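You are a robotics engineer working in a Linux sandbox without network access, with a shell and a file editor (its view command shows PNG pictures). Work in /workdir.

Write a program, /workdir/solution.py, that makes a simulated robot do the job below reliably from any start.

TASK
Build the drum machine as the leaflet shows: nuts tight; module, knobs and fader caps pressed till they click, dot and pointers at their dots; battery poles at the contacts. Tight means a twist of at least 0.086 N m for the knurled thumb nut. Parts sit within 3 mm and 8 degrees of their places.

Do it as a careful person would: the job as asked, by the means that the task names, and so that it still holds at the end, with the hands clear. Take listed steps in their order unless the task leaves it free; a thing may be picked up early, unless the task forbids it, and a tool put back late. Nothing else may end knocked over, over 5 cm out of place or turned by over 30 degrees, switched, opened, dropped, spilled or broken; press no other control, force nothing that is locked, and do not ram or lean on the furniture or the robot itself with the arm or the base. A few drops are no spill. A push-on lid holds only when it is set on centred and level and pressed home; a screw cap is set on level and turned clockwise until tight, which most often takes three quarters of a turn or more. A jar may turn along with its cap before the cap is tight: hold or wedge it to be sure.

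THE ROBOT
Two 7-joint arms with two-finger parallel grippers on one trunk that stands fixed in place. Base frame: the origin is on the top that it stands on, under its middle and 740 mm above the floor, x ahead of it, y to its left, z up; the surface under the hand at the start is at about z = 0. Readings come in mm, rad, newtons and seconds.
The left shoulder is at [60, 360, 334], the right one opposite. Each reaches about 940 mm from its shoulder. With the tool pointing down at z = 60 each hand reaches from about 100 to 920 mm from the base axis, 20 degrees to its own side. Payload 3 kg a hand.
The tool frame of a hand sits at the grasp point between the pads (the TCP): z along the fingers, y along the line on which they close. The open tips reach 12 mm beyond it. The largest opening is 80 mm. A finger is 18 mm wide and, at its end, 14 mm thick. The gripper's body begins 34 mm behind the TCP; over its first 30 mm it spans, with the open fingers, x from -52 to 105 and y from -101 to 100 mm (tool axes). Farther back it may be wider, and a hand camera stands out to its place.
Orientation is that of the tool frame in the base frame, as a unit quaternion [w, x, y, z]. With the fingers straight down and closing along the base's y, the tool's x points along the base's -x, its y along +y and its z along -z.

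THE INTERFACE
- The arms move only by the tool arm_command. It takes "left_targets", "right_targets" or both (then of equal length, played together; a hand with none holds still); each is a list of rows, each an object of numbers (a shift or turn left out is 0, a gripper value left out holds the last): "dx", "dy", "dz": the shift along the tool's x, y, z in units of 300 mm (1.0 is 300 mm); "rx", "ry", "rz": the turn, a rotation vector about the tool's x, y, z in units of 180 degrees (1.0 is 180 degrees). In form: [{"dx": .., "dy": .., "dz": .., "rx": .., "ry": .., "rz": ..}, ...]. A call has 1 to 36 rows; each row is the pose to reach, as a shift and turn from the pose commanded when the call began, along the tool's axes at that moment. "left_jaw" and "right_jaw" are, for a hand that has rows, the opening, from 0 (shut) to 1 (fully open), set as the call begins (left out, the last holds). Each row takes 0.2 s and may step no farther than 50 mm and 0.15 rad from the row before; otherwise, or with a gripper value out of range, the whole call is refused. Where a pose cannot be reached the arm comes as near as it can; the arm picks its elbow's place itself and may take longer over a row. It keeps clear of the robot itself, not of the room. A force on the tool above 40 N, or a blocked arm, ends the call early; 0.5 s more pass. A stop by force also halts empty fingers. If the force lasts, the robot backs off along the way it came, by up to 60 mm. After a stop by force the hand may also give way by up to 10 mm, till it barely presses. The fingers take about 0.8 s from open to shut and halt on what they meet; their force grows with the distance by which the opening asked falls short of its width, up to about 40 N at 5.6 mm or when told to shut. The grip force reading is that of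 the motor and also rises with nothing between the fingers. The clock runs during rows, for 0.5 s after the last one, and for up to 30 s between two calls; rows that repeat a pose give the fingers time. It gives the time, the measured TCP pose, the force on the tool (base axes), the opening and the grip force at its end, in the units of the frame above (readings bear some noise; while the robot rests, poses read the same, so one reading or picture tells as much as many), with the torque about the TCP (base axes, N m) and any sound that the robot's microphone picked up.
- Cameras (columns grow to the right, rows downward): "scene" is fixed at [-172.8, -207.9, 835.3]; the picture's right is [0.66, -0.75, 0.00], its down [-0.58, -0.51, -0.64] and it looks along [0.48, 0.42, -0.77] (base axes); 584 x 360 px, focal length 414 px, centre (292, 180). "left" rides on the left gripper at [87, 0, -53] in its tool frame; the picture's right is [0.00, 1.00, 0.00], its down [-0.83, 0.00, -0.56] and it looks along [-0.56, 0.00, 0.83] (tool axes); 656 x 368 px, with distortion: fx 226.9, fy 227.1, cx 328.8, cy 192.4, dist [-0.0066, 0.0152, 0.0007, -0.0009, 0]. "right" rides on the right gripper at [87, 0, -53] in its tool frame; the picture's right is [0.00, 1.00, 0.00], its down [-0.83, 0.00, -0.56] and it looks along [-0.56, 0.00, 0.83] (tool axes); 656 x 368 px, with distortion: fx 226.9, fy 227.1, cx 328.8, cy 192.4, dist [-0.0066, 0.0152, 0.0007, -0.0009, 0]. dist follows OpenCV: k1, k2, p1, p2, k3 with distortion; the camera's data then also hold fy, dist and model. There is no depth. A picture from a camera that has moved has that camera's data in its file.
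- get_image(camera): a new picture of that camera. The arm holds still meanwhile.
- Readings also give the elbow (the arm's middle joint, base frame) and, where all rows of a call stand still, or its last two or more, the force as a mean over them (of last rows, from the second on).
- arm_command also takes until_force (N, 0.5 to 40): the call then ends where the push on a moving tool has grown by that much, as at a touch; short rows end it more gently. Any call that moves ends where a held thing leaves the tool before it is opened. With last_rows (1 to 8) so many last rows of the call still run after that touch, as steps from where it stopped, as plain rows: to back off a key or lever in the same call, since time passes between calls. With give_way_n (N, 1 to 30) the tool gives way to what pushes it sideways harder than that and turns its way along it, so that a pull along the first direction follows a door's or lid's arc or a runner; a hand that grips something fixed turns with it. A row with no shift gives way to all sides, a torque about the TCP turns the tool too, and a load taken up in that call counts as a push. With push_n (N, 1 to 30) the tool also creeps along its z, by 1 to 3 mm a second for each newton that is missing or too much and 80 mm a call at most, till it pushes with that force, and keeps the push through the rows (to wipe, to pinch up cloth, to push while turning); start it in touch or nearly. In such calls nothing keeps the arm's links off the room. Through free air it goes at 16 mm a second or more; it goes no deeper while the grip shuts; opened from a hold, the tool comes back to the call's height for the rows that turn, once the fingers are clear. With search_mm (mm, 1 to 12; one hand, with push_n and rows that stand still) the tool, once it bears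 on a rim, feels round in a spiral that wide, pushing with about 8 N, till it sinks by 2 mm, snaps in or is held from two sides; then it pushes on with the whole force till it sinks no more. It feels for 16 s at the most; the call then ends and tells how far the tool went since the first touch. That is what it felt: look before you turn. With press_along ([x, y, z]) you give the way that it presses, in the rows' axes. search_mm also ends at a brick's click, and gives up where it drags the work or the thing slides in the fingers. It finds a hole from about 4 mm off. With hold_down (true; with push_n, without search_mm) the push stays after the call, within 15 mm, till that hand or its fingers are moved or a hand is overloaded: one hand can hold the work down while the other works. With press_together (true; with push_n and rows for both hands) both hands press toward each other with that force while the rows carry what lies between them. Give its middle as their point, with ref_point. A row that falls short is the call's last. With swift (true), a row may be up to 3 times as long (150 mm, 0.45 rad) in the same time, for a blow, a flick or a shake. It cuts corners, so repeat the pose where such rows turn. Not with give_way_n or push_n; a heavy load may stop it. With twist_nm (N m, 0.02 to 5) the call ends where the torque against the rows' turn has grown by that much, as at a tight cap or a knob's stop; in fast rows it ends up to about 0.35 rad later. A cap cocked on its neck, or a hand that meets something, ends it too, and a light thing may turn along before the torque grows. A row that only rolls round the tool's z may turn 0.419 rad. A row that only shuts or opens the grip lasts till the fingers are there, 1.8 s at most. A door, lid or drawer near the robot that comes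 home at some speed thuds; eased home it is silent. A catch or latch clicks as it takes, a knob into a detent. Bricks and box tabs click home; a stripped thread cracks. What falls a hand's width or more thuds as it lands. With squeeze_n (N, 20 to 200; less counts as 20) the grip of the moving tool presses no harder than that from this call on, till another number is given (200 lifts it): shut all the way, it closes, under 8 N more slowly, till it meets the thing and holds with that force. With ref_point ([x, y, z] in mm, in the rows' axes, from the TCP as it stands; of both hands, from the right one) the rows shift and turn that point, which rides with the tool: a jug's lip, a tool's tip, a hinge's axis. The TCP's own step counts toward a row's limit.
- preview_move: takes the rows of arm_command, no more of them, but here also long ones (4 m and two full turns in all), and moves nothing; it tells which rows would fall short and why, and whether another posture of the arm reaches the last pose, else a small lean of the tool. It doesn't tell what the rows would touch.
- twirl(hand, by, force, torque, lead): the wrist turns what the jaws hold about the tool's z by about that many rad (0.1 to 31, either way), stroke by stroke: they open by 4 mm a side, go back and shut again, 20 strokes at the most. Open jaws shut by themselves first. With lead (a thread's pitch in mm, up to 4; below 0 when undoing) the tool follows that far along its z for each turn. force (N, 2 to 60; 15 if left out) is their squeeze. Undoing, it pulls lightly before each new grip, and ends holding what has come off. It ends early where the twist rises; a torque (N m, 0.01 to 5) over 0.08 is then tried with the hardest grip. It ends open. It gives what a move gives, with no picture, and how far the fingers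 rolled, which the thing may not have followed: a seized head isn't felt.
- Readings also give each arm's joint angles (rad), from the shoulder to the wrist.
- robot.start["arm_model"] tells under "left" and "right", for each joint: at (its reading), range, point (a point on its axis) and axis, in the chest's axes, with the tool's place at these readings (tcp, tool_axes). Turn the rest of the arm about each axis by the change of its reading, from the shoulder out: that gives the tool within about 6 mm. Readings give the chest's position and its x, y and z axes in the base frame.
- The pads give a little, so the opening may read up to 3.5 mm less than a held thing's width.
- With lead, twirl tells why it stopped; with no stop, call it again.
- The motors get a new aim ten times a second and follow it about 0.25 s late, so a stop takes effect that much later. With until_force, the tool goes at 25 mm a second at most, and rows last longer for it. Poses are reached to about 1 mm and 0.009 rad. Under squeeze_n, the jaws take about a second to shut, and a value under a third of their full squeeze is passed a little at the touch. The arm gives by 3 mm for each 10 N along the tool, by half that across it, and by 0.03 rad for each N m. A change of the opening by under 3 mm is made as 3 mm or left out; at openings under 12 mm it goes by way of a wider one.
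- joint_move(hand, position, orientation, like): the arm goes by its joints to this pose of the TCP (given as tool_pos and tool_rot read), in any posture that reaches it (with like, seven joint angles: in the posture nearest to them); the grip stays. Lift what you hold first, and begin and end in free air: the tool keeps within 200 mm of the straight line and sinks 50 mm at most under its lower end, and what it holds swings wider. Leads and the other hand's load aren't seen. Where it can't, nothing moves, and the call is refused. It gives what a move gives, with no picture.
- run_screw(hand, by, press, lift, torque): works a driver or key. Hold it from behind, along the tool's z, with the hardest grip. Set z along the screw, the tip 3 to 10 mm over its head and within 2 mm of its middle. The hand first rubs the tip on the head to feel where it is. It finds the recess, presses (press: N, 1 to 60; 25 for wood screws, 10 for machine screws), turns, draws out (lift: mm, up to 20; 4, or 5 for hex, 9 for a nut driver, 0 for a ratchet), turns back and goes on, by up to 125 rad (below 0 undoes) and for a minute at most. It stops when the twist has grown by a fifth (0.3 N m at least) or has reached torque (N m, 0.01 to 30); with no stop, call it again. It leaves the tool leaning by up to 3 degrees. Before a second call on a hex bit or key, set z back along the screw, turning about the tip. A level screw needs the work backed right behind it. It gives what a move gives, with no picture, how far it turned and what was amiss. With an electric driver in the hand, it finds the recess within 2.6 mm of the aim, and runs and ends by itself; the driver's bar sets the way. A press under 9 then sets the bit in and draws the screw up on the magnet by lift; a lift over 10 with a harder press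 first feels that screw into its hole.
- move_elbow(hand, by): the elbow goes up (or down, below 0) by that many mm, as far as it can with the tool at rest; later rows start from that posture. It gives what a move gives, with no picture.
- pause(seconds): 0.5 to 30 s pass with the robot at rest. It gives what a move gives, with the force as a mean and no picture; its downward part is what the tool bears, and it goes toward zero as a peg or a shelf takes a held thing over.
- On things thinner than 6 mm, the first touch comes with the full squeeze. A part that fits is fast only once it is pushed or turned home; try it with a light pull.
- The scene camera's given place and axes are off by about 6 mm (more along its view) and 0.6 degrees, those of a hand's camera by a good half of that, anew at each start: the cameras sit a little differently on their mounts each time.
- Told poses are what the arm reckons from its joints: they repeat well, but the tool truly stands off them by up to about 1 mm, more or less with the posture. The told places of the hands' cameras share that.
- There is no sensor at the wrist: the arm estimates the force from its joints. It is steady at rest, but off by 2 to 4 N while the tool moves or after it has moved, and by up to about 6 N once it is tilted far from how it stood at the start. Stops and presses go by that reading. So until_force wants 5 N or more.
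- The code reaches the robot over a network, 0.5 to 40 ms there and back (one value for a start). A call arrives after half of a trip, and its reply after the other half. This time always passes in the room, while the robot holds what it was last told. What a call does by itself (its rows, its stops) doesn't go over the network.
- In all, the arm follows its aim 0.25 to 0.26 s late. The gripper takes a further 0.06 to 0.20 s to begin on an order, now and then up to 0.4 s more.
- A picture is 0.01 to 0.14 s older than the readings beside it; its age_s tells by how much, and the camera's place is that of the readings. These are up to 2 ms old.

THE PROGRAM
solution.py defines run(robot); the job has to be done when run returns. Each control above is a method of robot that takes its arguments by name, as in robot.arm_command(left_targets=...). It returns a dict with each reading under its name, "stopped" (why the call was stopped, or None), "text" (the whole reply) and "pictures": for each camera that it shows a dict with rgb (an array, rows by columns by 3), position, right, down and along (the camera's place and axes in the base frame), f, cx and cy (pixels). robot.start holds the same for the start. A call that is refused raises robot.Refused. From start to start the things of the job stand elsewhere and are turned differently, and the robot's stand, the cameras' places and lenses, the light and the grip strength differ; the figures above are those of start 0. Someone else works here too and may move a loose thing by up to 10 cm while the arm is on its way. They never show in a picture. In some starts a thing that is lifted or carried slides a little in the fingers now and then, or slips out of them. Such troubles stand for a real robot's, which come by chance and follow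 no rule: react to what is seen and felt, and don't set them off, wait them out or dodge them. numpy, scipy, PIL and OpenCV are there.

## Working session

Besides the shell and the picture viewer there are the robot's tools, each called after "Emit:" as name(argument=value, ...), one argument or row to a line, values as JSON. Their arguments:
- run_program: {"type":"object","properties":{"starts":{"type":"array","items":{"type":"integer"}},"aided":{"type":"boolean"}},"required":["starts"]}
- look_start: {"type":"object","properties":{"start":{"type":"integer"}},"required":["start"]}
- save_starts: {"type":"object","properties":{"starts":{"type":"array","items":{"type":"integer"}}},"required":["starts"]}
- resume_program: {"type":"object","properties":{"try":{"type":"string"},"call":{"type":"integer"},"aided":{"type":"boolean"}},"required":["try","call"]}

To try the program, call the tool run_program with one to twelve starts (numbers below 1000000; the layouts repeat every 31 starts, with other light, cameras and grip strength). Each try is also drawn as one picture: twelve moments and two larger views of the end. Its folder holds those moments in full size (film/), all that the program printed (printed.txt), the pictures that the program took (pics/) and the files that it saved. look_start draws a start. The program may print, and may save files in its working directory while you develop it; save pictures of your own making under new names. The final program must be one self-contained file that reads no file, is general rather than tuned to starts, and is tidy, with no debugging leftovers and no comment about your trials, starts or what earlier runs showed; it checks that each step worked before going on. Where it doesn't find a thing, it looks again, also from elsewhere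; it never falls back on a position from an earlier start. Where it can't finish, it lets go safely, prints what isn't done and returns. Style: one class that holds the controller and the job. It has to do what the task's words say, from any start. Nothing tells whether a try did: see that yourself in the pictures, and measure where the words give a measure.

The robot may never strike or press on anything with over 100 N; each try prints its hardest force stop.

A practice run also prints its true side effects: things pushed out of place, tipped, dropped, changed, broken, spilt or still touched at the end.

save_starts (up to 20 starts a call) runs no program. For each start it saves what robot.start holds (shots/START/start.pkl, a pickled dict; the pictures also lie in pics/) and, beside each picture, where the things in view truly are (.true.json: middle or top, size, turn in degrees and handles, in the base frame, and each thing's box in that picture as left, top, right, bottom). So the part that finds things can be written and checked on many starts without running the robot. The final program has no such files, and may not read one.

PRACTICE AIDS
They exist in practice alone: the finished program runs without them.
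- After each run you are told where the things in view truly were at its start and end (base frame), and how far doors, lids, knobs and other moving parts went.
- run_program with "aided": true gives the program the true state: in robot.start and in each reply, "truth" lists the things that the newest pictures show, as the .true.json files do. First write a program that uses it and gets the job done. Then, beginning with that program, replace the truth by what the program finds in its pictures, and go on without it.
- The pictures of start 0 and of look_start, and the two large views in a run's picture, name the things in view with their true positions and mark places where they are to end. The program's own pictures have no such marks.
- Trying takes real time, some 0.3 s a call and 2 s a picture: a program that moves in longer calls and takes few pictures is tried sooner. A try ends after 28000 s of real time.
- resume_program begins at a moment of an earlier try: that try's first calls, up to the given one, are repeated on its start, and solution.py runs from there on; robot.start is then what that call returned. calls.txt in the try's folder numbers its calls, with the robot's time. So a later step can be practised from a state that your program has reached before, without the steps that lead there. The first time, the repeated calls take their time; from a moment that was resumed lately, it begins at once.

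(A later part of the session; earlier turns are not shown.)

```bash
cd /workdir && ls && cat build.sh && wc -l src/*.py
```

```text
__pycache__
build.sh
dev
dg.sh
lg.sh
pics
runs
shots
sm.sh
solution.py
src
start0
tmp
#!/bin/bash
# ./build.sh            -> final solution.py ; ./build.sh dev/x.py -> practice build with logging
cd /workdir
if [ -z "$1" ]; then cat src/[0-9]*.py > solution.py; else cat src/[0-9]*.py dev/base.py "$@" > solution.py; fi
cat src/[0-9]*.py > tmp/core.py
python3 -m py_compile solution.py && wc -l solution.py
   177 src/00_head.py
    69 src/10_geom.py
    80 src/20_kin.py
    70 src/25_room.py
    67 src/30_motion.py
   197 src/35_travel.py
   166 src/40_vision.py
    60 src/45_case.py
   226 src/48_find.py
    68 src/50_survey.py
   124 src/55_plan.py
   141 src/60_watch.py
   177 src/65_handle.py
   155 src/68_stray.py
   183 src/70_job.py
     3 src/99_run.py
  1963 total
```

```bash
cd /workdir && cat src/00_head.py src/10_geom.py src/20_kin.py src/25_room.py
```

```text
"""Builds the drum machine kit with two arms, from their cameras and force readings alone.

Lengths are in mm, joint angles in rad and yaws in degrees. A pose is a 4x4 matrix in the base
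frame. The case's frame lies on the table under its middle, with x along the row of knobs and y
toward them; a part's frame lies under its middle and is parallel to the case's once it is fitted.
"""
from contextlib import suppress
from itertools import product
from types import SimpleNamespace

import cv2
import numpy as np
from scipy import ndimage
from scipy.optimize import least_squares
from scipy.sparse.csgraph import shortest_path
from scipy.spatial.transform import Rotation

HANDS = ("left", "right")
POINTING_DOWN = np.diag([-1.0, 1.0, -1.0, 1.0])
ON_TABLE = np.eye(6)[[0, 1, 5]]     # the twists that a standing thing can make
TIP = 12.0          # finger tips beyond the tool's origin
FINGER = 14.0       # thickness of a finger at its end
FULL_OPENING = 80.0
CAMERA = np.array([87.0, 0.0, -53.0])
GAMMA = 2.2         # of the pictures
SURVEY_HEIGHT = 440.0
SURVEY_SPOTS = {"left": [(230, 650), (440, 640), (650, 520), (650, 190), (400, 270), (170, 160)],
                "right": [(170, -140), (390, -60), (650, -120), (650, -430), (440, -400), (270, -520)]}

ROOM_GAP = 2.5      # least room to other things where a hand works
WAY_GAP = 15.0      # and on its way there
ROBOT_GAP = 20.0    # least room to the robot's own body
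SWING_GAP = 55.0    # and what a move by the joints needs
GRIP_ROOM = 6.0     # between each open finger and the part that it is to take
CARRY_HEIGHT = 75.0     # of a carried part's foot: over all of the kit
LOW_CARRY_HEIGHT = 62.0     # close to its own shoulder, a hand cannot lift higher
SURE = 0.45         # the share of a model's edges that a picture has to show
UPRIGHT = 0.72      # and that of a small part's top, if it stands the right way up
FLIP = 8.0          # the cost of a posture with the wrist turned over; an easy one costs about 1
ATTEMPTS = 14       # at each step of the job

# The arm stretched upright, from the shoulder: elbow, wrist from the elbow, tool from the wrist.
UPPER_ARM = np.array([82.5, 0.0, 316.0])
FOREARM = np.array([-82.5, 0.0, 384.0])
WRIST = np.array([-88.0, 0.0, 207.0])

# Spheres that cover an arm and its hand, as (link, x, y, z, radius). Link 2 is placed from the
# shoulder, 3 from the elbow, 4 and 5 from the wrist and 6 is the tool's frame.
ARM_SPHERES = np.array(
    [(0, 0, y, 0, 58) for y in (-62, 62)] + [(2, 0, 0, z, 60) for z in (110, 210)]
    + [(2, 82, y, 316, 58) for y in (-50, 50)] + [(3, -82, 0, z, 58) for z in (80, 150)]
    + [(4, 0, 55, -120, 42), (4, 0, 62, -10, 52), (5, 0, 0, 0, 52)]
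    + [(6, 0, 0, -240, 48), (6, 0, 0, -185, 48), (6, 0, 0, -130, 53)] + [(6, 0, y, -66, 32) for y in (-72, -36, 0, 36, 72)]
    + [(6, 0, y, z, 16) for y in (-87, 87) for z in (-48, -85)]
    + [(6, -32, 0, -65, 22), (6, 55, 0, -70, 20), (6, 92, 0, -66, 21)], float)
# Those of a shut finger, as (x, y, z, radius) in the tool's frame.
FINGER_SPHERES = np.array([(-4, 7, 5, 7.5), (4, 7, 5, 7.5), (0, 9, -7, 10), (0, 14, -22, 14)], float)
# The camera's post between the arms.
POST_SPHERES = np.array([(0, 0, 0, 53), (0, 0, 40, 46)]
                        + [(x, y, 91, 16) for x in range(-123, 58, 18) for y in (-14, 14)]
                        + [(-0.255 * z, 0, 100 + z, 22) for z in range(0, 900, 30)], float)

# The map of the room: its corner, cell size and extent, and the heights at which it is carved.
MAP_CORNER = np.array([-100.0, -1000.0])
MAP_CELL = 5.0
MAP_SHAPE = (200, 420)
MAP_LEVELS = np.r_[0:130:10, 140:300:20].astype(float)
LEAFLET_LEAN = 27.0

# The kit, in the case's frame.
SWITCHES = [(x, y) for y in (-18.0, -64.0) for x in (-43.0, 0.0, 43.0)]
STUDS = [(-92.0, 75.0), (92.0, -75.0), (92.0, 75.0), (-92.0, -75.0)]
SHAFTS = [(x, 68.0) for x in (-54.0, -18.0, 18.0, 54.0)]
STEMS = [(-87.0, -13.0), (87.0, 12.0)]
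SOCKET = (46.0, 29.0)
HOLDER = (-31.5, 29.0)
HANDLE = (0.0, 29.0)

# The job in the leaflet's order: each part's kind and colour, and where its foot is to be.
STEPS = [SimpleNamespace(kind=kind, colour=colour, seat=(*place, height)) for kind, colours, places, height in [
    ("module", ["purple"], [SOCKET], 17.2),
    ("battery", ["orange"], [HOLDER], 18.0),
    ("pad", ["blue", "yellow", "red", "red", "blue", "yellow"], SWITCHES, 28.0),
    ("plate", ["cream"], [(0.0, 0.0)], 36.0),
    ("nut", ["yellow"] * 4, STUDS, 39.0),
    ("knob", ["black", "teal", "black", "teal"], SHAFTS, 40.0),
    ("cap", ["orange"] * 2, STEMS, 40.0)] for colour, place in zip(colours, places)]

# How the parts are handled. tips: height of the finger tips over the foot. grips: yaws of the tool
# on the part. turn: degrees by which the part may sit turned. entry, rest: height of the foot where
# the part meets its seat, and where it is let go or pressed. push: newtons that make it click.
# free: by how much the jaws open to let go of it.
HANDLING = {kind: SimpleNamespace(tips=tips, grips=grips, turn=turn, entry=entry, rest=rest, push=push, free=free)
            for kind, tips, grips, turn, entry, rest, push, free in [
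                ("module", 7.5, (0, 180), 360, 24.0, 18.2, 24, 5.0),
                ("battery", 10.0, (0, 180), 360, 28.0, 18.0, 0, 3.8),
                ("pad", 11.0, (0, 90, 180, 270), 90, 36.0, 32.5, 0, 5.0),
                ("plate", 5.5, (0, 180), 360, 52.0, 36.0, 0, 8.0),
                ("nut", 3.0, range(0, 360, 30), 30, 47.0, 43.5, 0, 9.0),
                ("knob", 5.0, (35, 50, 130, 145, 215, 230, 310, 325), 360, 52.0, 41.3, 24, 6.0),
                ("cap", 3.0, (0, 90, 180, 270), 180, 49.0, 40.9, 14, 8.0)]}
FREE_RUN = 2400.0       # degrees that a nut may run down its stud before it bears
NUT_TORQUE = 0.13       # N m, half as much again as a tight nut needs
PITCH = 0.8

# The tool's leans at which a fallen part is taken and set down again, and what each pair costs.
TIPPINGS = [(-28, 48, 0), (48, -28, 0), (-15, 48, 2), (0, 48, 5), (0, 0, 9)]

# Solids as (length, width, foot, top, x, y, radius of the edges); a width of 0 makes a cylinder.
# Of the case, only the cheeks are fitted to pictures; "works" is all of it, for the fingers.
SOLIDS = {
    "pad": [(30.0, 30.0, 0.0, 17.6, 0, 0, 1.5), (34.0, 34.0, 0.0, 2.5, 0, 0, 0.3)],
    "nut": [(17.4, 0, 0.0, 12.0, 0, 0, 1.0)],
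    "knob": [(18.3, 0, 0.0, 16.8, 0, 0, 1.0)],
    "cap": [(20.0, 13.0, 0.0, 14.0, 0, 0, 1.0)],
    "module": [(39.7, 17.6, 5.5, 15.1, 0, 0, 0.7)],
    "battery": [(45.6, 25.6, 0.0, 17.1, 2.6, 0, 2.0)],
    "plate": [(207.7, 179.9, 0.0, 3.1, 0, 0, 0.0), (55.8, 17.8, 3.1, 17.7, *HANDLE, 0.0)],
    "case": [(11.6, 185.5, 0.0, 38.7, x, 0, 1.5) for x in (-111.2, 111.2)],
    "works": [(length, width, 0.0, top, x, y, 0.0) for length, width, top, places in [
        (234, 186, 13, [(0, 0)]), (12, 186, 39, [(-111, 0), (111, 0)]), (234, 6, 36, [(0, -90), (0, 90)]),
        (131, 88, 28, [(0, -43.5)]), (16, 16, 31, SWITCHES), (56, 33, 25, [HOLDER]), (38, 18, 22, [SOCKET]),
        (10, 72, 33, [(-87, 0), (87, 0)]), (3, 6, 49, STEMS), (15, 0, 31, SHAFTS), (6, 0, 52, SHAFTS),
        (7, 0, 47, STUDS)] for x, y in places],
}
# Colours beside the table's own, as (least hue, greatest hue, least saturation); see _tint.
COLOURS = {"red": (-12, 14, 0.7), "orange": (-55, 10, 0.3), "yellow": (-88, -51, 0.27), "blue": (95, 135, 0.35),
           "teal": (140, 181, 0.22), "purple": (45, 80, 0.33), "cream": (5, 55, 0.1)}
SHADOW_CAST = np.array([0.33, -0.94])   # the way in which the table's red and blue shift in shadows
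# The small parts: how many there are of each, and by how many degrees each can turn and look the same.
STOCK = {("module", "purple"): 1, ("battery", "orange"): 1, ("pad", "red"): 2, ("pad", "blue"): 2,
         ("pad", "yellow"): 2, ("nut", "yellow"): 4, ("knob", "black"): 2, ("knob", "teal"): 2, ("cap", "orange"): 2}
SYMMETRY = {"pad": 90, "cap": 180, "module": 180, "battery": 180, "nut": 0, "knob": 0}
# The marks on the parts' tops, as (length, width, x, y, z), with the colour channel that shows
# each best and whether it is brighter (1) or darker (-1) there than the part.
MARKS = {kind: SimpleNamespace(shape=shape, channel=channel, sign=sign) for kind, shape, channel, sign in [
    ("module", (8.2, 0, -13.0, 0.0, 15.1), 1, 1),
    ("battery", (9.0, 23.0, -14.9, 0.0, 17.1), 0, -1),
    ("nut", (5.0, 0, 0.0, 0.0, 12.0), 0, -1),
    ("knob", (2.8, 10.0, 0.0, 5.0, 17.2), 0, 1),
    ("cap", (18.4, 2.0, 0.0, 0.0, 14.1), 2, 1)]}
BATTERY_LENGTH = 48.4   # with its poles
# The case with all that it may come to hold.
BULK = {"case": [(234.0, 186.0, 0.0, 39.0, 0, 0, 0.0), (202.0, 168.0, 39.0, 54.0, 0, 0, 0.0),
                 (127.0, 19.0, 54.0, 57.0, 0, 68.0, 0.0)]}


class DrumMachineBuilder:
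    """The controller of the two arms and the assembly job."""

    class Trouble(Exception):
        """A step did not work out."""

    def __init__(self, robot):
        self.robot = robot
        self.state = robot.start
        self.arms = {hand: self._read_arm(hand) for hand in HANDS}
        self.aim = {hand: self._tool(hand) for hand in HANDS}
        self.mount = {camera: np.zeros(6) for camera in (*HANDS, "scene")}
        self.held = dict.fromkeys(HANDS)
        self.lost = None
        self.barred = []
        self.gauged = None
        self.parked = set()
        self.clicked = False
        self.placed = None
        self.shaken = False
        self.run = 0.0
        self.misgivings = 0
        self.table_tint = {}
        self.case = None
        self.loose = []
        self.done = []
        self.wall = 700.0
        self.solid = np.ones((len(MAP_LEVELS), *MAP_SHAPE), bool)
        self.distances = np.zeros(self.solid.shape, np.float32)

    # ------------------------------------------------------------------ geometry

    @staticmethod
    def _pose(x=0.0, y=0.0, z=0.0, yaw=0.0, pitch=0.0):
        pose = np.eye(4)
        pose[:3, :3] = Rotation.from_euler("ZY", [yaw, pitch], degrees=True).as_matrix()
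        pose[:3, 3] = x, y, z
        return pose

    @classmethod
    def _down(cls, x, y, z, yaw=0.0, pitch=0.0):
        """A tool pose with the fingers down; at yaw 0 the camera is on the side of -x."""
        return cls._pose(x, y, z, yaw, pitch) @ POINTING_DOWN

    @staticmethod
    def _shifted(pose, x=0.0, y=0.0, z=0.0):
        pose = pose.copy()
        pose[:3, 3] += x, y, z
        return pose

    @staticmethod
    def _twisted(pose, twist):
        """The pose shifted by twist[:3] and turned about its origin by twist[3:] (degrees)."""
        pose = pose.copy()
        pose[:3, :3] = cv2.Rodrigues(np.radians(twist[3:6]))[0] @ pose[:3, :3]
        pose[:3, 3] += twist[:3]
        return pose

    @staticmethod
    def _between(start, end):
        """The twist, in base axes, that takes one pose to another."""
        turn = Rotation.from_matrix(end[:3, :3] @ start[:3, :3].T).as_rotvec(degrees=True)
        return np.r_[end[:3, 3] - start[:3, 3], turn]

    @staticmethod
    def _apply(pose, points):
        return np.asarray(points, float) @ pose[:3, :3].T + pose[:3, 3]

    @staticmethod
    def _yaw(pose):
        return np.degrees(np.arctan2(-pose[0, 1], pose[1, 1]))

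    @staticmethod
    def _ring(length, width, x=0.0, y=0.0, z=0.0):
        """Corners of a level rectangle, or of a circle if the width is 0, anticlockwise."""
        if width:
            flat = np.array([[1, -1], [1, 1], [-1, 1], [-1, -1]]) * [length / 2, width / 2]
        else:
            angles = np.linspace(0, 2 * np.pi, 24, endpoint=False)
            flat = np.c_[np.cos(angles), np.sin(angles)] * length / 2
        return np.c_[flat + [x, y], np.full(len(flat), z)]

    @classmethod
    def _corners(cls, *solids):
        return np.vstack([cls._ring(length, width, x, y, z)
                          for length, width, foot, top, x, y, _ in solids for z in (foot, top)])

    @staticmethod
    def _along(ring, spacing, margin=0.0):
        """Points on a closed polygon with their directions, as rows of six numbers."""
        rows = []
        for start, end in zip(ring, np.roll(ring, -1, axis=0)):
            length = np.linalg.norm(end - start)
            count = max(1, int((length - 2 * margin) / spacing))
            steps = margin + (np.arange(count) + 0.5) * (length - 2 * margin) / count
            way = (end - start) / length
            rows.append(np.c_[start + steps[:, None] * way, np.tile(way, (count, 1))])
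        return np.vstack(rows)

    # ------------------------------------------------------------------ kinematics

    def _read_arm(self, hand):
        """Shoulder, joint ranges and the signs that mirror this arm into a common convention."""
        model = self.robot.start["arm_model"][hand]
        mirror = np.sign(model["axis"][0][2])
        signs = np.array([mirror, 1, mirror, 1, mirror, 1, mirror])
        shoulder = np.array(model["point"][1]) + [0, 0, self.robot.start["chest position"][2]]
        return SimpleNamespace(shoulder=shoulder, signs=signs, side=np.sign(shoulder[1]),
                               limits=np.sort(np.array(model["range"]) * signs[:, None]))

    def _joints(self, hand):
        return np.array(self.state[hand + "_joint angles"]) * self.arms[hand].signs

    def _tool(self, hand):
        w, x, y, z = self.state[hand + "_tool_rot"]
        pose = np.eye(4)
        pose[:3, :3] = Rotation.from_quat([x, y, z, w]).as_matrix()
        pose[:3, 3] = self.state[hand + "_tool_pos"]
        return pose

    @staticmethod
    def _turns(axis, angles):
        """Rotation matrices about y or z, one for each angle."""
        cos, sin = np.cos(angles), np.sin(angles)
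        zero, one = np.zeros_like(cos), np.ones_like(cos)
        rows = ([cos, -sin, zero, sin, cos, zero, zero, zero, one] if axis == "z"
                else [cos, zero, sin, zero, one, zero, -sin, zero, cos])
        return np.stack(rows, -1).reshape(-1, 3, 3)

    def _chain(self, hand, joints):
        """Link rotations, elbow, wrist and tool poses for rows of joint angles."""
        joints = np.atleast_2d(joints)
        links, turn = [], np.eye(3)
        for axis, angles in zip("zyzyzyz", joints.T):
            turn = turn @ self._turns(axis, angles)
            links.append(turn)
        elbow = self.arms[hand].shoulder + links[2] @ UPPER_ARM
        wrist = elbow + links[3] @ FOREARM
        tool = np.tile(np.eye(4), (len(joints), 1, 1))
        tool[:, :3, :3], tool[:, :3, 3] = links[6], wrist + links[5] @ WRIST
        return SimpleNamespace(links=links, elbow=elbow, wrist=wrist, tool=tool)

    def _solve(self, hand, pose):
        """All postures that reach a pose, in closed form for a sweep of the last joint."""
        arm = self.arms[hand]
        q7 = np.tile(np.arange(*arm.limits[6], 0.02), 2)
        branch = np.repeat([1, -1], len(q7) // 2)
        link6 = pose[:3, :3] @ self._turns("z", -q7)
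        back = arm.shoulder - pose[:3, 3] + link6 @ WRIST
        upper, fore = np.linalg.norm(UPPER_ARM), np.linalg.norm(FOREARM)
        straight = np.arctan2(*UPPER_ARM[::2]) - np.arctan2(*FOREARM[::2])
        with np.errstate(invalid="ignore"):
            q4 = straight + np.arccos(((back ** 2).sum(1) - upper ** 2 - fore ** 2) / (2 * upper * fore))
            seen4 = -(self._turns("y", -q4) @ UPPER_ARM + FOREARM)
            seen6 = np.einsum("nji,nj->ni", link6, back)
            q6 = (branch * np.arccos(seen4[:, 2] / np.hypot(seen6[:, 0], seen6[:, 2]))
                  - np.arctan2(seen6[:, 0], seen6[:, 2]))
        seen5 = np.einsum("nij,nj->ni", self._turns("y", q6), seen6)
        q5 = np.arctan2(0.0, seen4[:, 0]) - np.arctan2(seen5[:, 1], seen5[:, 0])
        link3 = link6 @ self._turns("y", -q6) @ self._turns("z", -q5) @ self._turns("y", -q4)
        found = []
        for lean in (1, -1):
            q1 = np.arctan2(lean * link3[:, 1, 2], lean * link3[:, 0, 2])
            q2 = lean * np.arccos(np.clip(link3[:, 2, 2], -1, 1))
            q3 = np.arctan2(lean * link3[:, 2, 1], -lean * link3[:, 2, 0])
            found.append(np.c_[q1, q2, q3, q4, q5, q6, q7])
        found = np.vstack(found)
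        found[:, :6] = (found[:, :6] + np.pi) % (2 * np.pi) - np.pi
        return found[((found >= arm.limits[:, 0]) & (found <= arm.limits[:, 1])).all(1)]

    def _strain(self, hand, joints):
        """How awkward postures are: twisted, with the elbow low, or near a joint's end."""
        limits = self.arms[hand].limits
        slack = np.minimum(joints - limits[:, 0], limits[:, 1] - joints)
        slack[:, 3] = np.minimum(2 * slack[:, 3], joints[:, 3] - 0.45)
        sideways = np.abs(self._chain(hand, joints).links[3][:, 2, 1])
        return (0.3 * np.abs(joints[:, 2]) + 0.5 * np.abs(joints[:, 4]) + 4 * sideways ** 2
                + 40 * (np.maximum(0.25 - slack, 0) ** 2).sum(1))

    # ------------------------------------------------------------------ room to move in

    def _spheres(self, hand, joints, opening=FULL_OPENING, load=None):
        """Middles and radii of the spheres that cover an arm, its fingers and points of a load."""
        chain = self._chain(hand, joints)
        fingers = FINGER_SPHERES + [0, opening / 2, 0, 0]
        extra = [fingers, fingers * [1, -1, 1, 1]] + ([] if load is None else [np.c_[load, np.ones(len(load))]])
        model = np.vstack([ARM_SPHERES, np.insert(np.vstack(extra), 0, 6, axis=1)])
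        link = model[:, 0].astype(int)
        shoulder = np.broadcast_to(self.arms[hand].shoulder, chain.elbow.shape)
        origins = np.stack([shoulder] * 3 + [chain.elbow, chain.wrist, chain.wrist, chain.tool[:, :3, 3]], 1)
        turns = np.stack(chain.links, 1)
        return origins[:, link] + np.einsum("nsij,sj->nsi", turns[:, link], model[:, 1:4]), model[:, 4]

    def _base_spheres(self, hand):
        x, y, _ = self.arms[hand].shoulder
        return np.array([(x - 75, y, 40, 85), (x, y, 20, 78), (x, y, 60, 81), (x, y, 100, 81), (x, y, 140, 81),
                         (x, y, 180, 80), (x, y, 240, 64), (x, y, 300, 62)], float)

    @staticmethod
    def _gap(middles, radii, others):
        """For each row of spheres, the least distance to some other spheres."""
        squares = ((middles ** 2).sum(2)[..., None] - 2 * middles @ others[:, :3].T + (others[:, :3] ** 2).sum(1))
        return (np.sqrt(np.maximum(squares, 0)) - radii[:, None] - others[:, 3]).min((1, 2))

    def _robot_gap(self, hand, middles, radii, other_joints=None):
        """How far an arm stays from the other one and from its own base."""
        other = self._other(hand)
        theirs, sizes = self._spheres(other, self._joints(other) if other_joints is None else other_joints)
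        rest = np.vstack([np.c_[theirs[0], sizes], self._base_spheres(other)])
        own = np.vstack([self._base_spheres(hand)] + [np.c_[middles[:1, :2].mean(1), [[62.0]]]])
        upper = np.linalg.norm(middles[:, 8:, None] - middles[:, None, :3], axis=3) - radii[8:, None] - radii[:3]
        return np.minimum.reduce([self._gap(middles, radii, rest), self._gap(middles[:, 8:], radii[8:], own),
                                  upper.min((1, 2))])

    def _room_gap(self, middles, radii, ignore=()):
        """How far spheres stay from the wall, the post, what the map holds and the things of the kit."""
        gap = np.minimum((self.wall - middles[..., 0] - radii).min(1), self._gap(middles, radii, POST_SPHERES))
        middles, radii = middles[:, 4:], radii[4:]
        cells = np.round((middles[..., :2] - MAP_CORNER) / MAP_CELL).astype(int)
        cells = np.clip(cells, 0, np.array(MAP_SHAPE) - 1)
        above = np.maximum(middles[..., 2] - MAP_LEVELS[:, None, None] - 10, 0)
        mapped = np.hypot(self.distances[:, cells[..., 0], cells[..., 1]], above).min(0)
        gap = np.minimum(gap, (mapped - radii).min(1))
        low = middles[..., 2].min(0) - radii < 110
        if low.any():
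            for thing in self._things():
                if not any(thing is other for other in ignore):
                    gap = np.minimum(gap, (self._distance(thing, middles[:, low]) - radii[low]).min(1))
        return gap

    def _distance(self, thing, points):
        """Distances of points from a thing, below zero inside it."""
        local = (points - thing.pose[:3, 3]) @ thing.pose[:3, :3]
        least = np.inf
        for length, width, foot, top, x, y, _ in BULK.get(thing.kind, SOLIDS[thing.kind]):
            off = np.abs(local - [x, y, (foot + top) / 2])
            if not width:
                off[..., 0], off[..., 1] = np.linalg.norm(off[..., :2], axis=-1), -length
            out = off - [length / 2, width / 2, (top - foot) / 2]
            least = np.minimum(least, np.linalg.norm(np.maximum(out, 0), axis=-1) + np.minimum(out.max(-1), 0))
        return least

    def _things(self):
        return self.loose + ([self.case] if self.case else [])

    @staticmethod
    def _other(hand):
        return HANDS[hand == "left"]
```

```bash
cd /workdir && cat src/30_motion.py src/35_travel.py
```

```text
    # ------------------------------------------------------------------ moves

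    def _call(self, control, **arguments):
        try:
            self.state = getattr(self.robot, control)(**arguments)
        except self.robot.Refused as refusal:
            raise self.Trouble(f"{control} was refused: {refusal}") from refusal
        self.clicked |= any(sound in self.state["text"].partition("heard:")[2] for sound in ("snap", "click"))
        for hand, held in self.held.items():
            if held and (self.state[hand + "_width"] < held.width - 5 or "left the tool" in str(self.state["stopped"])):
                self.held[hand], self.lost = None, SimpleNamespace(thing=held.thing, hand=hand)
                self.shaken = True
                raise self.Trouble(f"the {held.thing.kind} slipped out of the fingers")
        return self.state

    def _play(self, hand, poses, opening=None, **options):
        """Takes a hand through poses in one call, and keeps track of the pose last commanded."""
        start = self.aim[hand]
        rows = []
        for pose in poses:
            twist = self._between(start, pose).reshape(2, 3) @ start[:3, :3] / [[300.0], [180.0]]
            rows.append(dict(zip(("dx", "dy", "dz", "rx", "ry", "rz"), twist.ravel().tolist())))
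        options[hand + "_targets"] = rows
        if opening is not None:
            options[hand + "_jaw"] = float(np.clip(opening / FULL_OPENING, 0, 1))
        reply = self._call("arm_command", **options)
        cut = reply["stopped"] or "push_n" in options or "out of reach" in reply["text"]
        self.aim[hand] = self._tool(hand) if cut else poses[-1]
        return reply

    def _line(self, hand, *corners, step=40.0, rest=1, **options):
        """Moves a hand straight from pose to pose, by so many mm a row, and rests at the last for some rows."""
        poses = []
        for start, end in zip((self.aim[hand], *corners), corners):
            twist = self._between(start, end)
            count = int(np.ceil(max(np.linalg.norm(twist[:3]) / step, np.linalg.norm(twist[3:]) / 7.5, 1)))
            poses += [self._twisted(start, twist * row / count) for row in range(1, count + 1)]
        return self._play(hand, poses + poses[-1:] * rest, **options)

    def _align(self, hand, pose):
        """Brings a hand level with a pose more closely than one move does, by coming in anew where it is off."""
        for _ in range(8):
            miss = self._between(self._tool(hand), pose)[:2]
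            off = np.abs(miss) > 0.25
            if not off.any():
                return
            aim = self._shifted(self.aim[hand], *(0.4 * miss * off))
            self._play(hand, [self._shifted(aim, *(-3.0 * np.sign(miss) * off)), aim, aim])

    def _jaws(self, hand, opening, **options):
        self._play(hand, [self.aim[hand]], opening, **options)
        return self.state[hand + "_width"]

    def _swing(self, hand, pose, joints):
        """Goes by the joints to a pose, in the posture given; tells whether the robot took that on."""
        x, y, z, w = Rotation.from_matrix(pose[:3, :3]).as_quat().tolist()
        try:
            reply = self._call("joint_move", hand=hand, position=pose[:3, 3].tolist(), orientation=[w, x, y, z],
                               like=(joints * self.arms[hand].signs).tolist())
        except self.Trouble:
            if self.lost:
                raise
            return False
        self.aim[hand] = self._tool(hand) if reply["stopped"] else pose
        return True

    # ------------------------------------------------------------------ postures and routes

    def _reach(self, hand, poses, opening=FULL_OPENING, load=None, ignore=(), other_joints=None, near=None):
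        """The best posture in which a hand can go straight through some poses, or None.

        It is given for the last pose, with a cost for strain, tight room and the way from near.
        """
        if any(goal.hand == hand and (np.abs(self._between(goal.pose, poses[-1])) < [25] * 3 + [10] * 3).all()
               for goal in self.barred):
            return None
        joints = self._solve(hand, poses[0])
        joints = joints[(np.abs(joints[:, 2]) < 1.8) & (joints[:, 1] > -0.9)]
        if not len(joints):
            return None
        joints = joints[np.argsort(self._strain(hand, joints))]
        joints = np.vstack([joints[:2], joints[2::4]])[:60]
        cost = FLIP * (np.abs(joints[:, 4]) > 1.5)
        for index, pose in enumerate(poses):
            if index:
                options = self._solve(hand, pose)
                if not len(options):
                    return None
                apart = np.abs(joints[:, None] - options).sum(2)
                joints, cost = options[apart.argmin(1)], np.where(apart.min(1) < 1.3, cost, np.inf)
            middles, radii = self._spheres(hand, joints, opening, load)
            robot = self._robot_gap(hand, middles, radii, other_joints)
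            floor = (middles[..., 2] - radii)[:, :len(ARM_SPHERES)].min(1)
            room = np.minimum(self._room_gap(middles, radii, ignore), floor - 2)
            cost += (self._strain(hand, joints) + 4 * np.maximum(1 - robot / (SWING_GAP + 20), 0) ** 2
                     + 3 * np.maximum(1 - room / 15, 0) ** 2) / len(poses)
            cost[(robot < ROBOT_GAP) | (room < ROOM_GAP)] = np.inf
            if not np.isfinite(cost).any():
                return None
        if near is not None:
            cost += 0.08 * np.abs(joints - near).sum(1)
        return SimpleNamespace(cost=cost.min(), joints=joints[cost.argmin()], pose=poses[-1], hand=hand)

    @staticmethod
    def _cheapest(options):
        return min((option for option in options if option), key=lambda option: option.cost, default=None)

    def _carried(self, hand):
        """The hand's opening, and points in its frame that outline what it holds."""
        held = self.held[hand]
        return self.state[hand + "_width"], held and self._outline(held.thing.kind, held.pose)

    def _outline(self, kind, pose):
        rings = [self._ring(length, width or length, x, y, z)
                 for length, width, foot, top, x, y, _ in SOLIDS[kind] for z in ((foot,) if kind == "plate" else (foot, top))]
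        return self._apply(pose, np.vstack([self._along(ring, 25.0)[:, :3] for ring in rings] + rings))

    def _leg(self, hand, start, end):
        """The least gaps, to the robot and to the room, on the straight way between two postures."""
        ends = self._chain(hand, [start, end]).tool[:, :3, 3]
        count = int(max(np.abs(end - start).max() / 0.07, np.linalg.norm(ends[1] - ends[0]) / 14, 1)) + 2
        joints = np.linspace(start, end, count)
        middles, radii = self._spheres(hand, joints, *self._carried(hand))
        floor = (middles[..., 2] - radii).min(1)
        tools = self._chain(hand, joints).tool
        astray = np.linalg.norm(tools[:, :3, 3] - np.linspace(*ends, count), axis=1).max()
        tame = astray < 150 and tools[:, 2, 3].min() > ends[:, 2].min() - 30 and tools[:, 2, 2].max() < -0.6
        robot = self._robot_gap(hand, middles, radii).min()
        tame &= robot > SWING_GAP or abs(end[4] - start[4]) < 0.9
        return SimpleNamespace(robot=robot, tame=tame, tools=tools,
                               room=min(self._room_gap(middles, radii).min(), floor.min() - 5))

    def _stopovers(self, hand, start, end, count):
        """Postures with the tool down, scattered along the way between two others."""
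        random = np.random.default_rng(count)
        found = []
        for share in np.clip(random.uniform(-0.25, 1.25, count), 0, 1):
            scatter = random.uniform(0, count / 200)
            joints = start + share * (end - start)
            tool = self._chain(hand, joints).tool[0]
            x, y, yaw = [*tool[:2, 3], self._yaw(tool)] + scatter * random.normal(0, [130, 130, 40])
            height = max(tool[2, 3], 2 * CARRY_HEIGHT * random.uniform(0.6, 1.0)) + 300 * random.uniform() ** 2
            found += self._nearest(hand, self._down(x, y, min(height, 600), yaw), joints + scatter * random.normal(0, 0.4, 7))
        return found

    def _nearest(self, hand, pose, joints):
        """The posture for a pose that is most like another, in a list that is empty if there is none."""
        options = self._solve(hand, pose)
        return list(options[np.argsort(np.abs(options - joints).sum(1) + 0.3 * self._strain(hand, options))[:1]])

    def _exits(self, hand, joints):
        """Postures a little way off from one, and those by which a wrist that is turned over turns back."""
        tool = self._chain(hand, joints).tool[0]
        found = [near for x, y, z in product((-70, 0, 70), (-70, 0, 70), (0, 45))
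                 for near in self._nearest(hand, self._shifted(tool, x, y, z), joints)]
        if abs(joints[4]) > 1.2:
            toward = np.arctan2(*(tool[:2, 3] - self.arms[hand].shoulder[:2])[::-1])
            middle = self.arms[hand].limits[6].mean()
            found += [(toward + turn, 0.1, 0.0, 2.5, np.sign(joints[4]) * 2.75 * share, 0.54 - 1.08 * share,
                       last + (middle - last) * (1 - share) / 2)
                      for turn in (-1.0, -0.5, 0.0, 0.5, 1.0) for share in (0.0, 0.5, 1.0) for last in (joints[6], middle)]
        return found

    def _roomy(self, hand, postures):
        """Those of some postures that have room about them."""
        postures = np.reshape(postures, (-1, 7))
        middles, radii = self._spheres(hand, postures, *self._carried(hand))
        return postures[(self._robot_gap(hand, middles, radii) > ROBOT_GAP + 15) & (self._room_gap(middles, radii) > WAY_GAP)]

    def _route(self, hand, goal):
        """The quickest chain of postures to a goal whose legs are all clear, as (posture, leg)."""
        start = self._joints(hand)
        ends = [self._leg(hand, joints, joints) for joints in (start, goal)]
        nodes = np.array([start, goal])
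        legs = {}
        for count, longest in ((0, np.inf), (50, np.inf), (200, 1.5), (300, 1.2)):
            if count:
                exits = self._exits(hand, start) + self._exits(hand, goal) if len(nodes) == 2 else []
                nodes = np.vstack([nodes, self._roomy(hand, exits + self._stopovers(hand, start, goal, count))])
            places = self._chain(hand, nodes).tool[:, :3, 3]
            spans = np.abs(nodes[:, None] - nodes).max(2)
            costs = 1.0 + spans + 0.002 * np.linalg.norm(places[:, None] - places, axis=2)
            costs[(spans > longest) | (np.abs(nodes[:, None, 4] - nodes[:, 4]) > (1.6 if count else 3.5))] = np.inf
            for _ in range(1 + count):
                before = shortest_path(costs, indices=0, return_predecessors=True)[1]
                if before[1] < 0:
                    break
                chain = [1]
                while chain[0]:
                    chain.insert(0, before[chain[0]])
                pairs = list(zip(chain, chain[1:]))
                for pair in pairs:
                    leg = legs[pair] = legs.get(pair) or self._leg(hand, *nodes[list(pair)])
                    tight = [ends[node] for node in pair if node < 2]
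                    if (not leg.tame or leg.room < min([WAY_GAP] + [end.room - 1.5 for end in tight])
                            or leg.robot < min([ROBOT_GAP + 12] + [end.robot - 3 for end in tight])):
                        costs[pair] = np.inf
                if all(np.isfinite(costs[pair]) for pair in pairs):
                    return [(nodes[pair[1]], legs[pair]) for pair in pairs]
        raise self.Trouble(f"the {hand} hand has no clear way")

    def _travel(self, goal):
        """Takes a hand to a goal as _reach gives it: by the joints, or by rows close to the robot."""
        hand = goal.hand
        try:
            route = self._route(hand, goal.joints)
            self.parked.discard(hand)
            for joints, leg in route:
                pose = goal.pose if joints is route[-1][0] else leg.tools[-1]
                if leg.robot < SWING_GAP or not self._swing(hand, pose, joints):
                    self._follow(hand, [*leg.tools[1:-1], pose])
                self._expect_at(hand, pose)
        except self.Trouble:
            self.barred += [] if self.lost else [goal]
            raise

    def _follow(self, hand, poses):
        """Goes by rows along a dense trail of poses."""
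        rows = [self.aim[hand]]
        for pose, after in zip(poses, poses[1:]):
            step = self._between(rows[-1], after)
            if np.linalg.norm(step[:3]) > 40 or np.linalg.norm(step[3:]) > 8:
                rows.append(pose)
        rows.append(poses[-1])
        rows = [self._twisted(start, self._between(start, end) * share) for start, end in zip(rows, rows[1:])
                for share in ((0.5, 1.0) if np.linalg.norm(self._between(start, end)[3:]) > 8 else (1.0,))]
        for first in range(0, len(rows), 18):
            if self._play(hand, rows[first:first + 18])["stopped"]:
                return

    def _expect_at(self, hand, pose):
        miss = self._between(self._tool(hand), pose)
        if self.state["stopped"] or np.linalg.norm(miss[:3]) > 6 or np.linalg.norm(miss[3:]) > 4:
            raise self.Trouble(f"the {hand} hand did not arrive: {self.state['stopped'] or 'it fell short'}")

    def _rest_posture(self, hand, point):
        """A posture up and out of the way, with the shoulder's slim side turned to a point."""
        arm = self.arms[hand]
        toward = np.arctan2(*(point[:2] - arm.shoulder[:2])[::-1])
        turn = arm.side * np.clip(arm.side * toward, -1.7, 0.3)
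        outward = arm.side * 0.95 - turn
        return np.array([turn, -0.12, outward, 1.1, 0.0, 2.04 + 0.12 * np.cos(outward), 0.0])

    def _park(self, hand, point):
        if hand in self.parked and np.linalg.norm(point[:2] - self.arms[hand].shoulder[:2]) > 480:
            return
        joints = self._rest_posture(hand, point)
        if np.abs(joints - self._joints(hand)).max() > 0.15:
            self._travel(SimpleNamespace(hand=hand, joints=joints, pose=self._chain(hand, joints).tool[0]))
        self.parked.add(hand)

    def _look(self, hand, x, y, height=SURVEY_HEIGHT):
        """A picture from about straight above a point, or None if the camera cannot get there."""
        poses = [self._down(0, 0, 0, yaw, pitch) for yaw in range(0, 360, 30) for pitch in (30, 10)]
        poses = [self._shifted(pose, *([x, y, height] - pose[:3, :3] @ CAMERA)) for pose in poses]
        for pitched in (poses[::2], poses[1::2]):
            goal = self._cheapest(self._reach(hand, [pose], *self._carried(hand), near=self._joints(hand))
                                  for pose in pitched)
            if goal:
                self._travel(goal)
                return self._snap(hand)
        return None
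```

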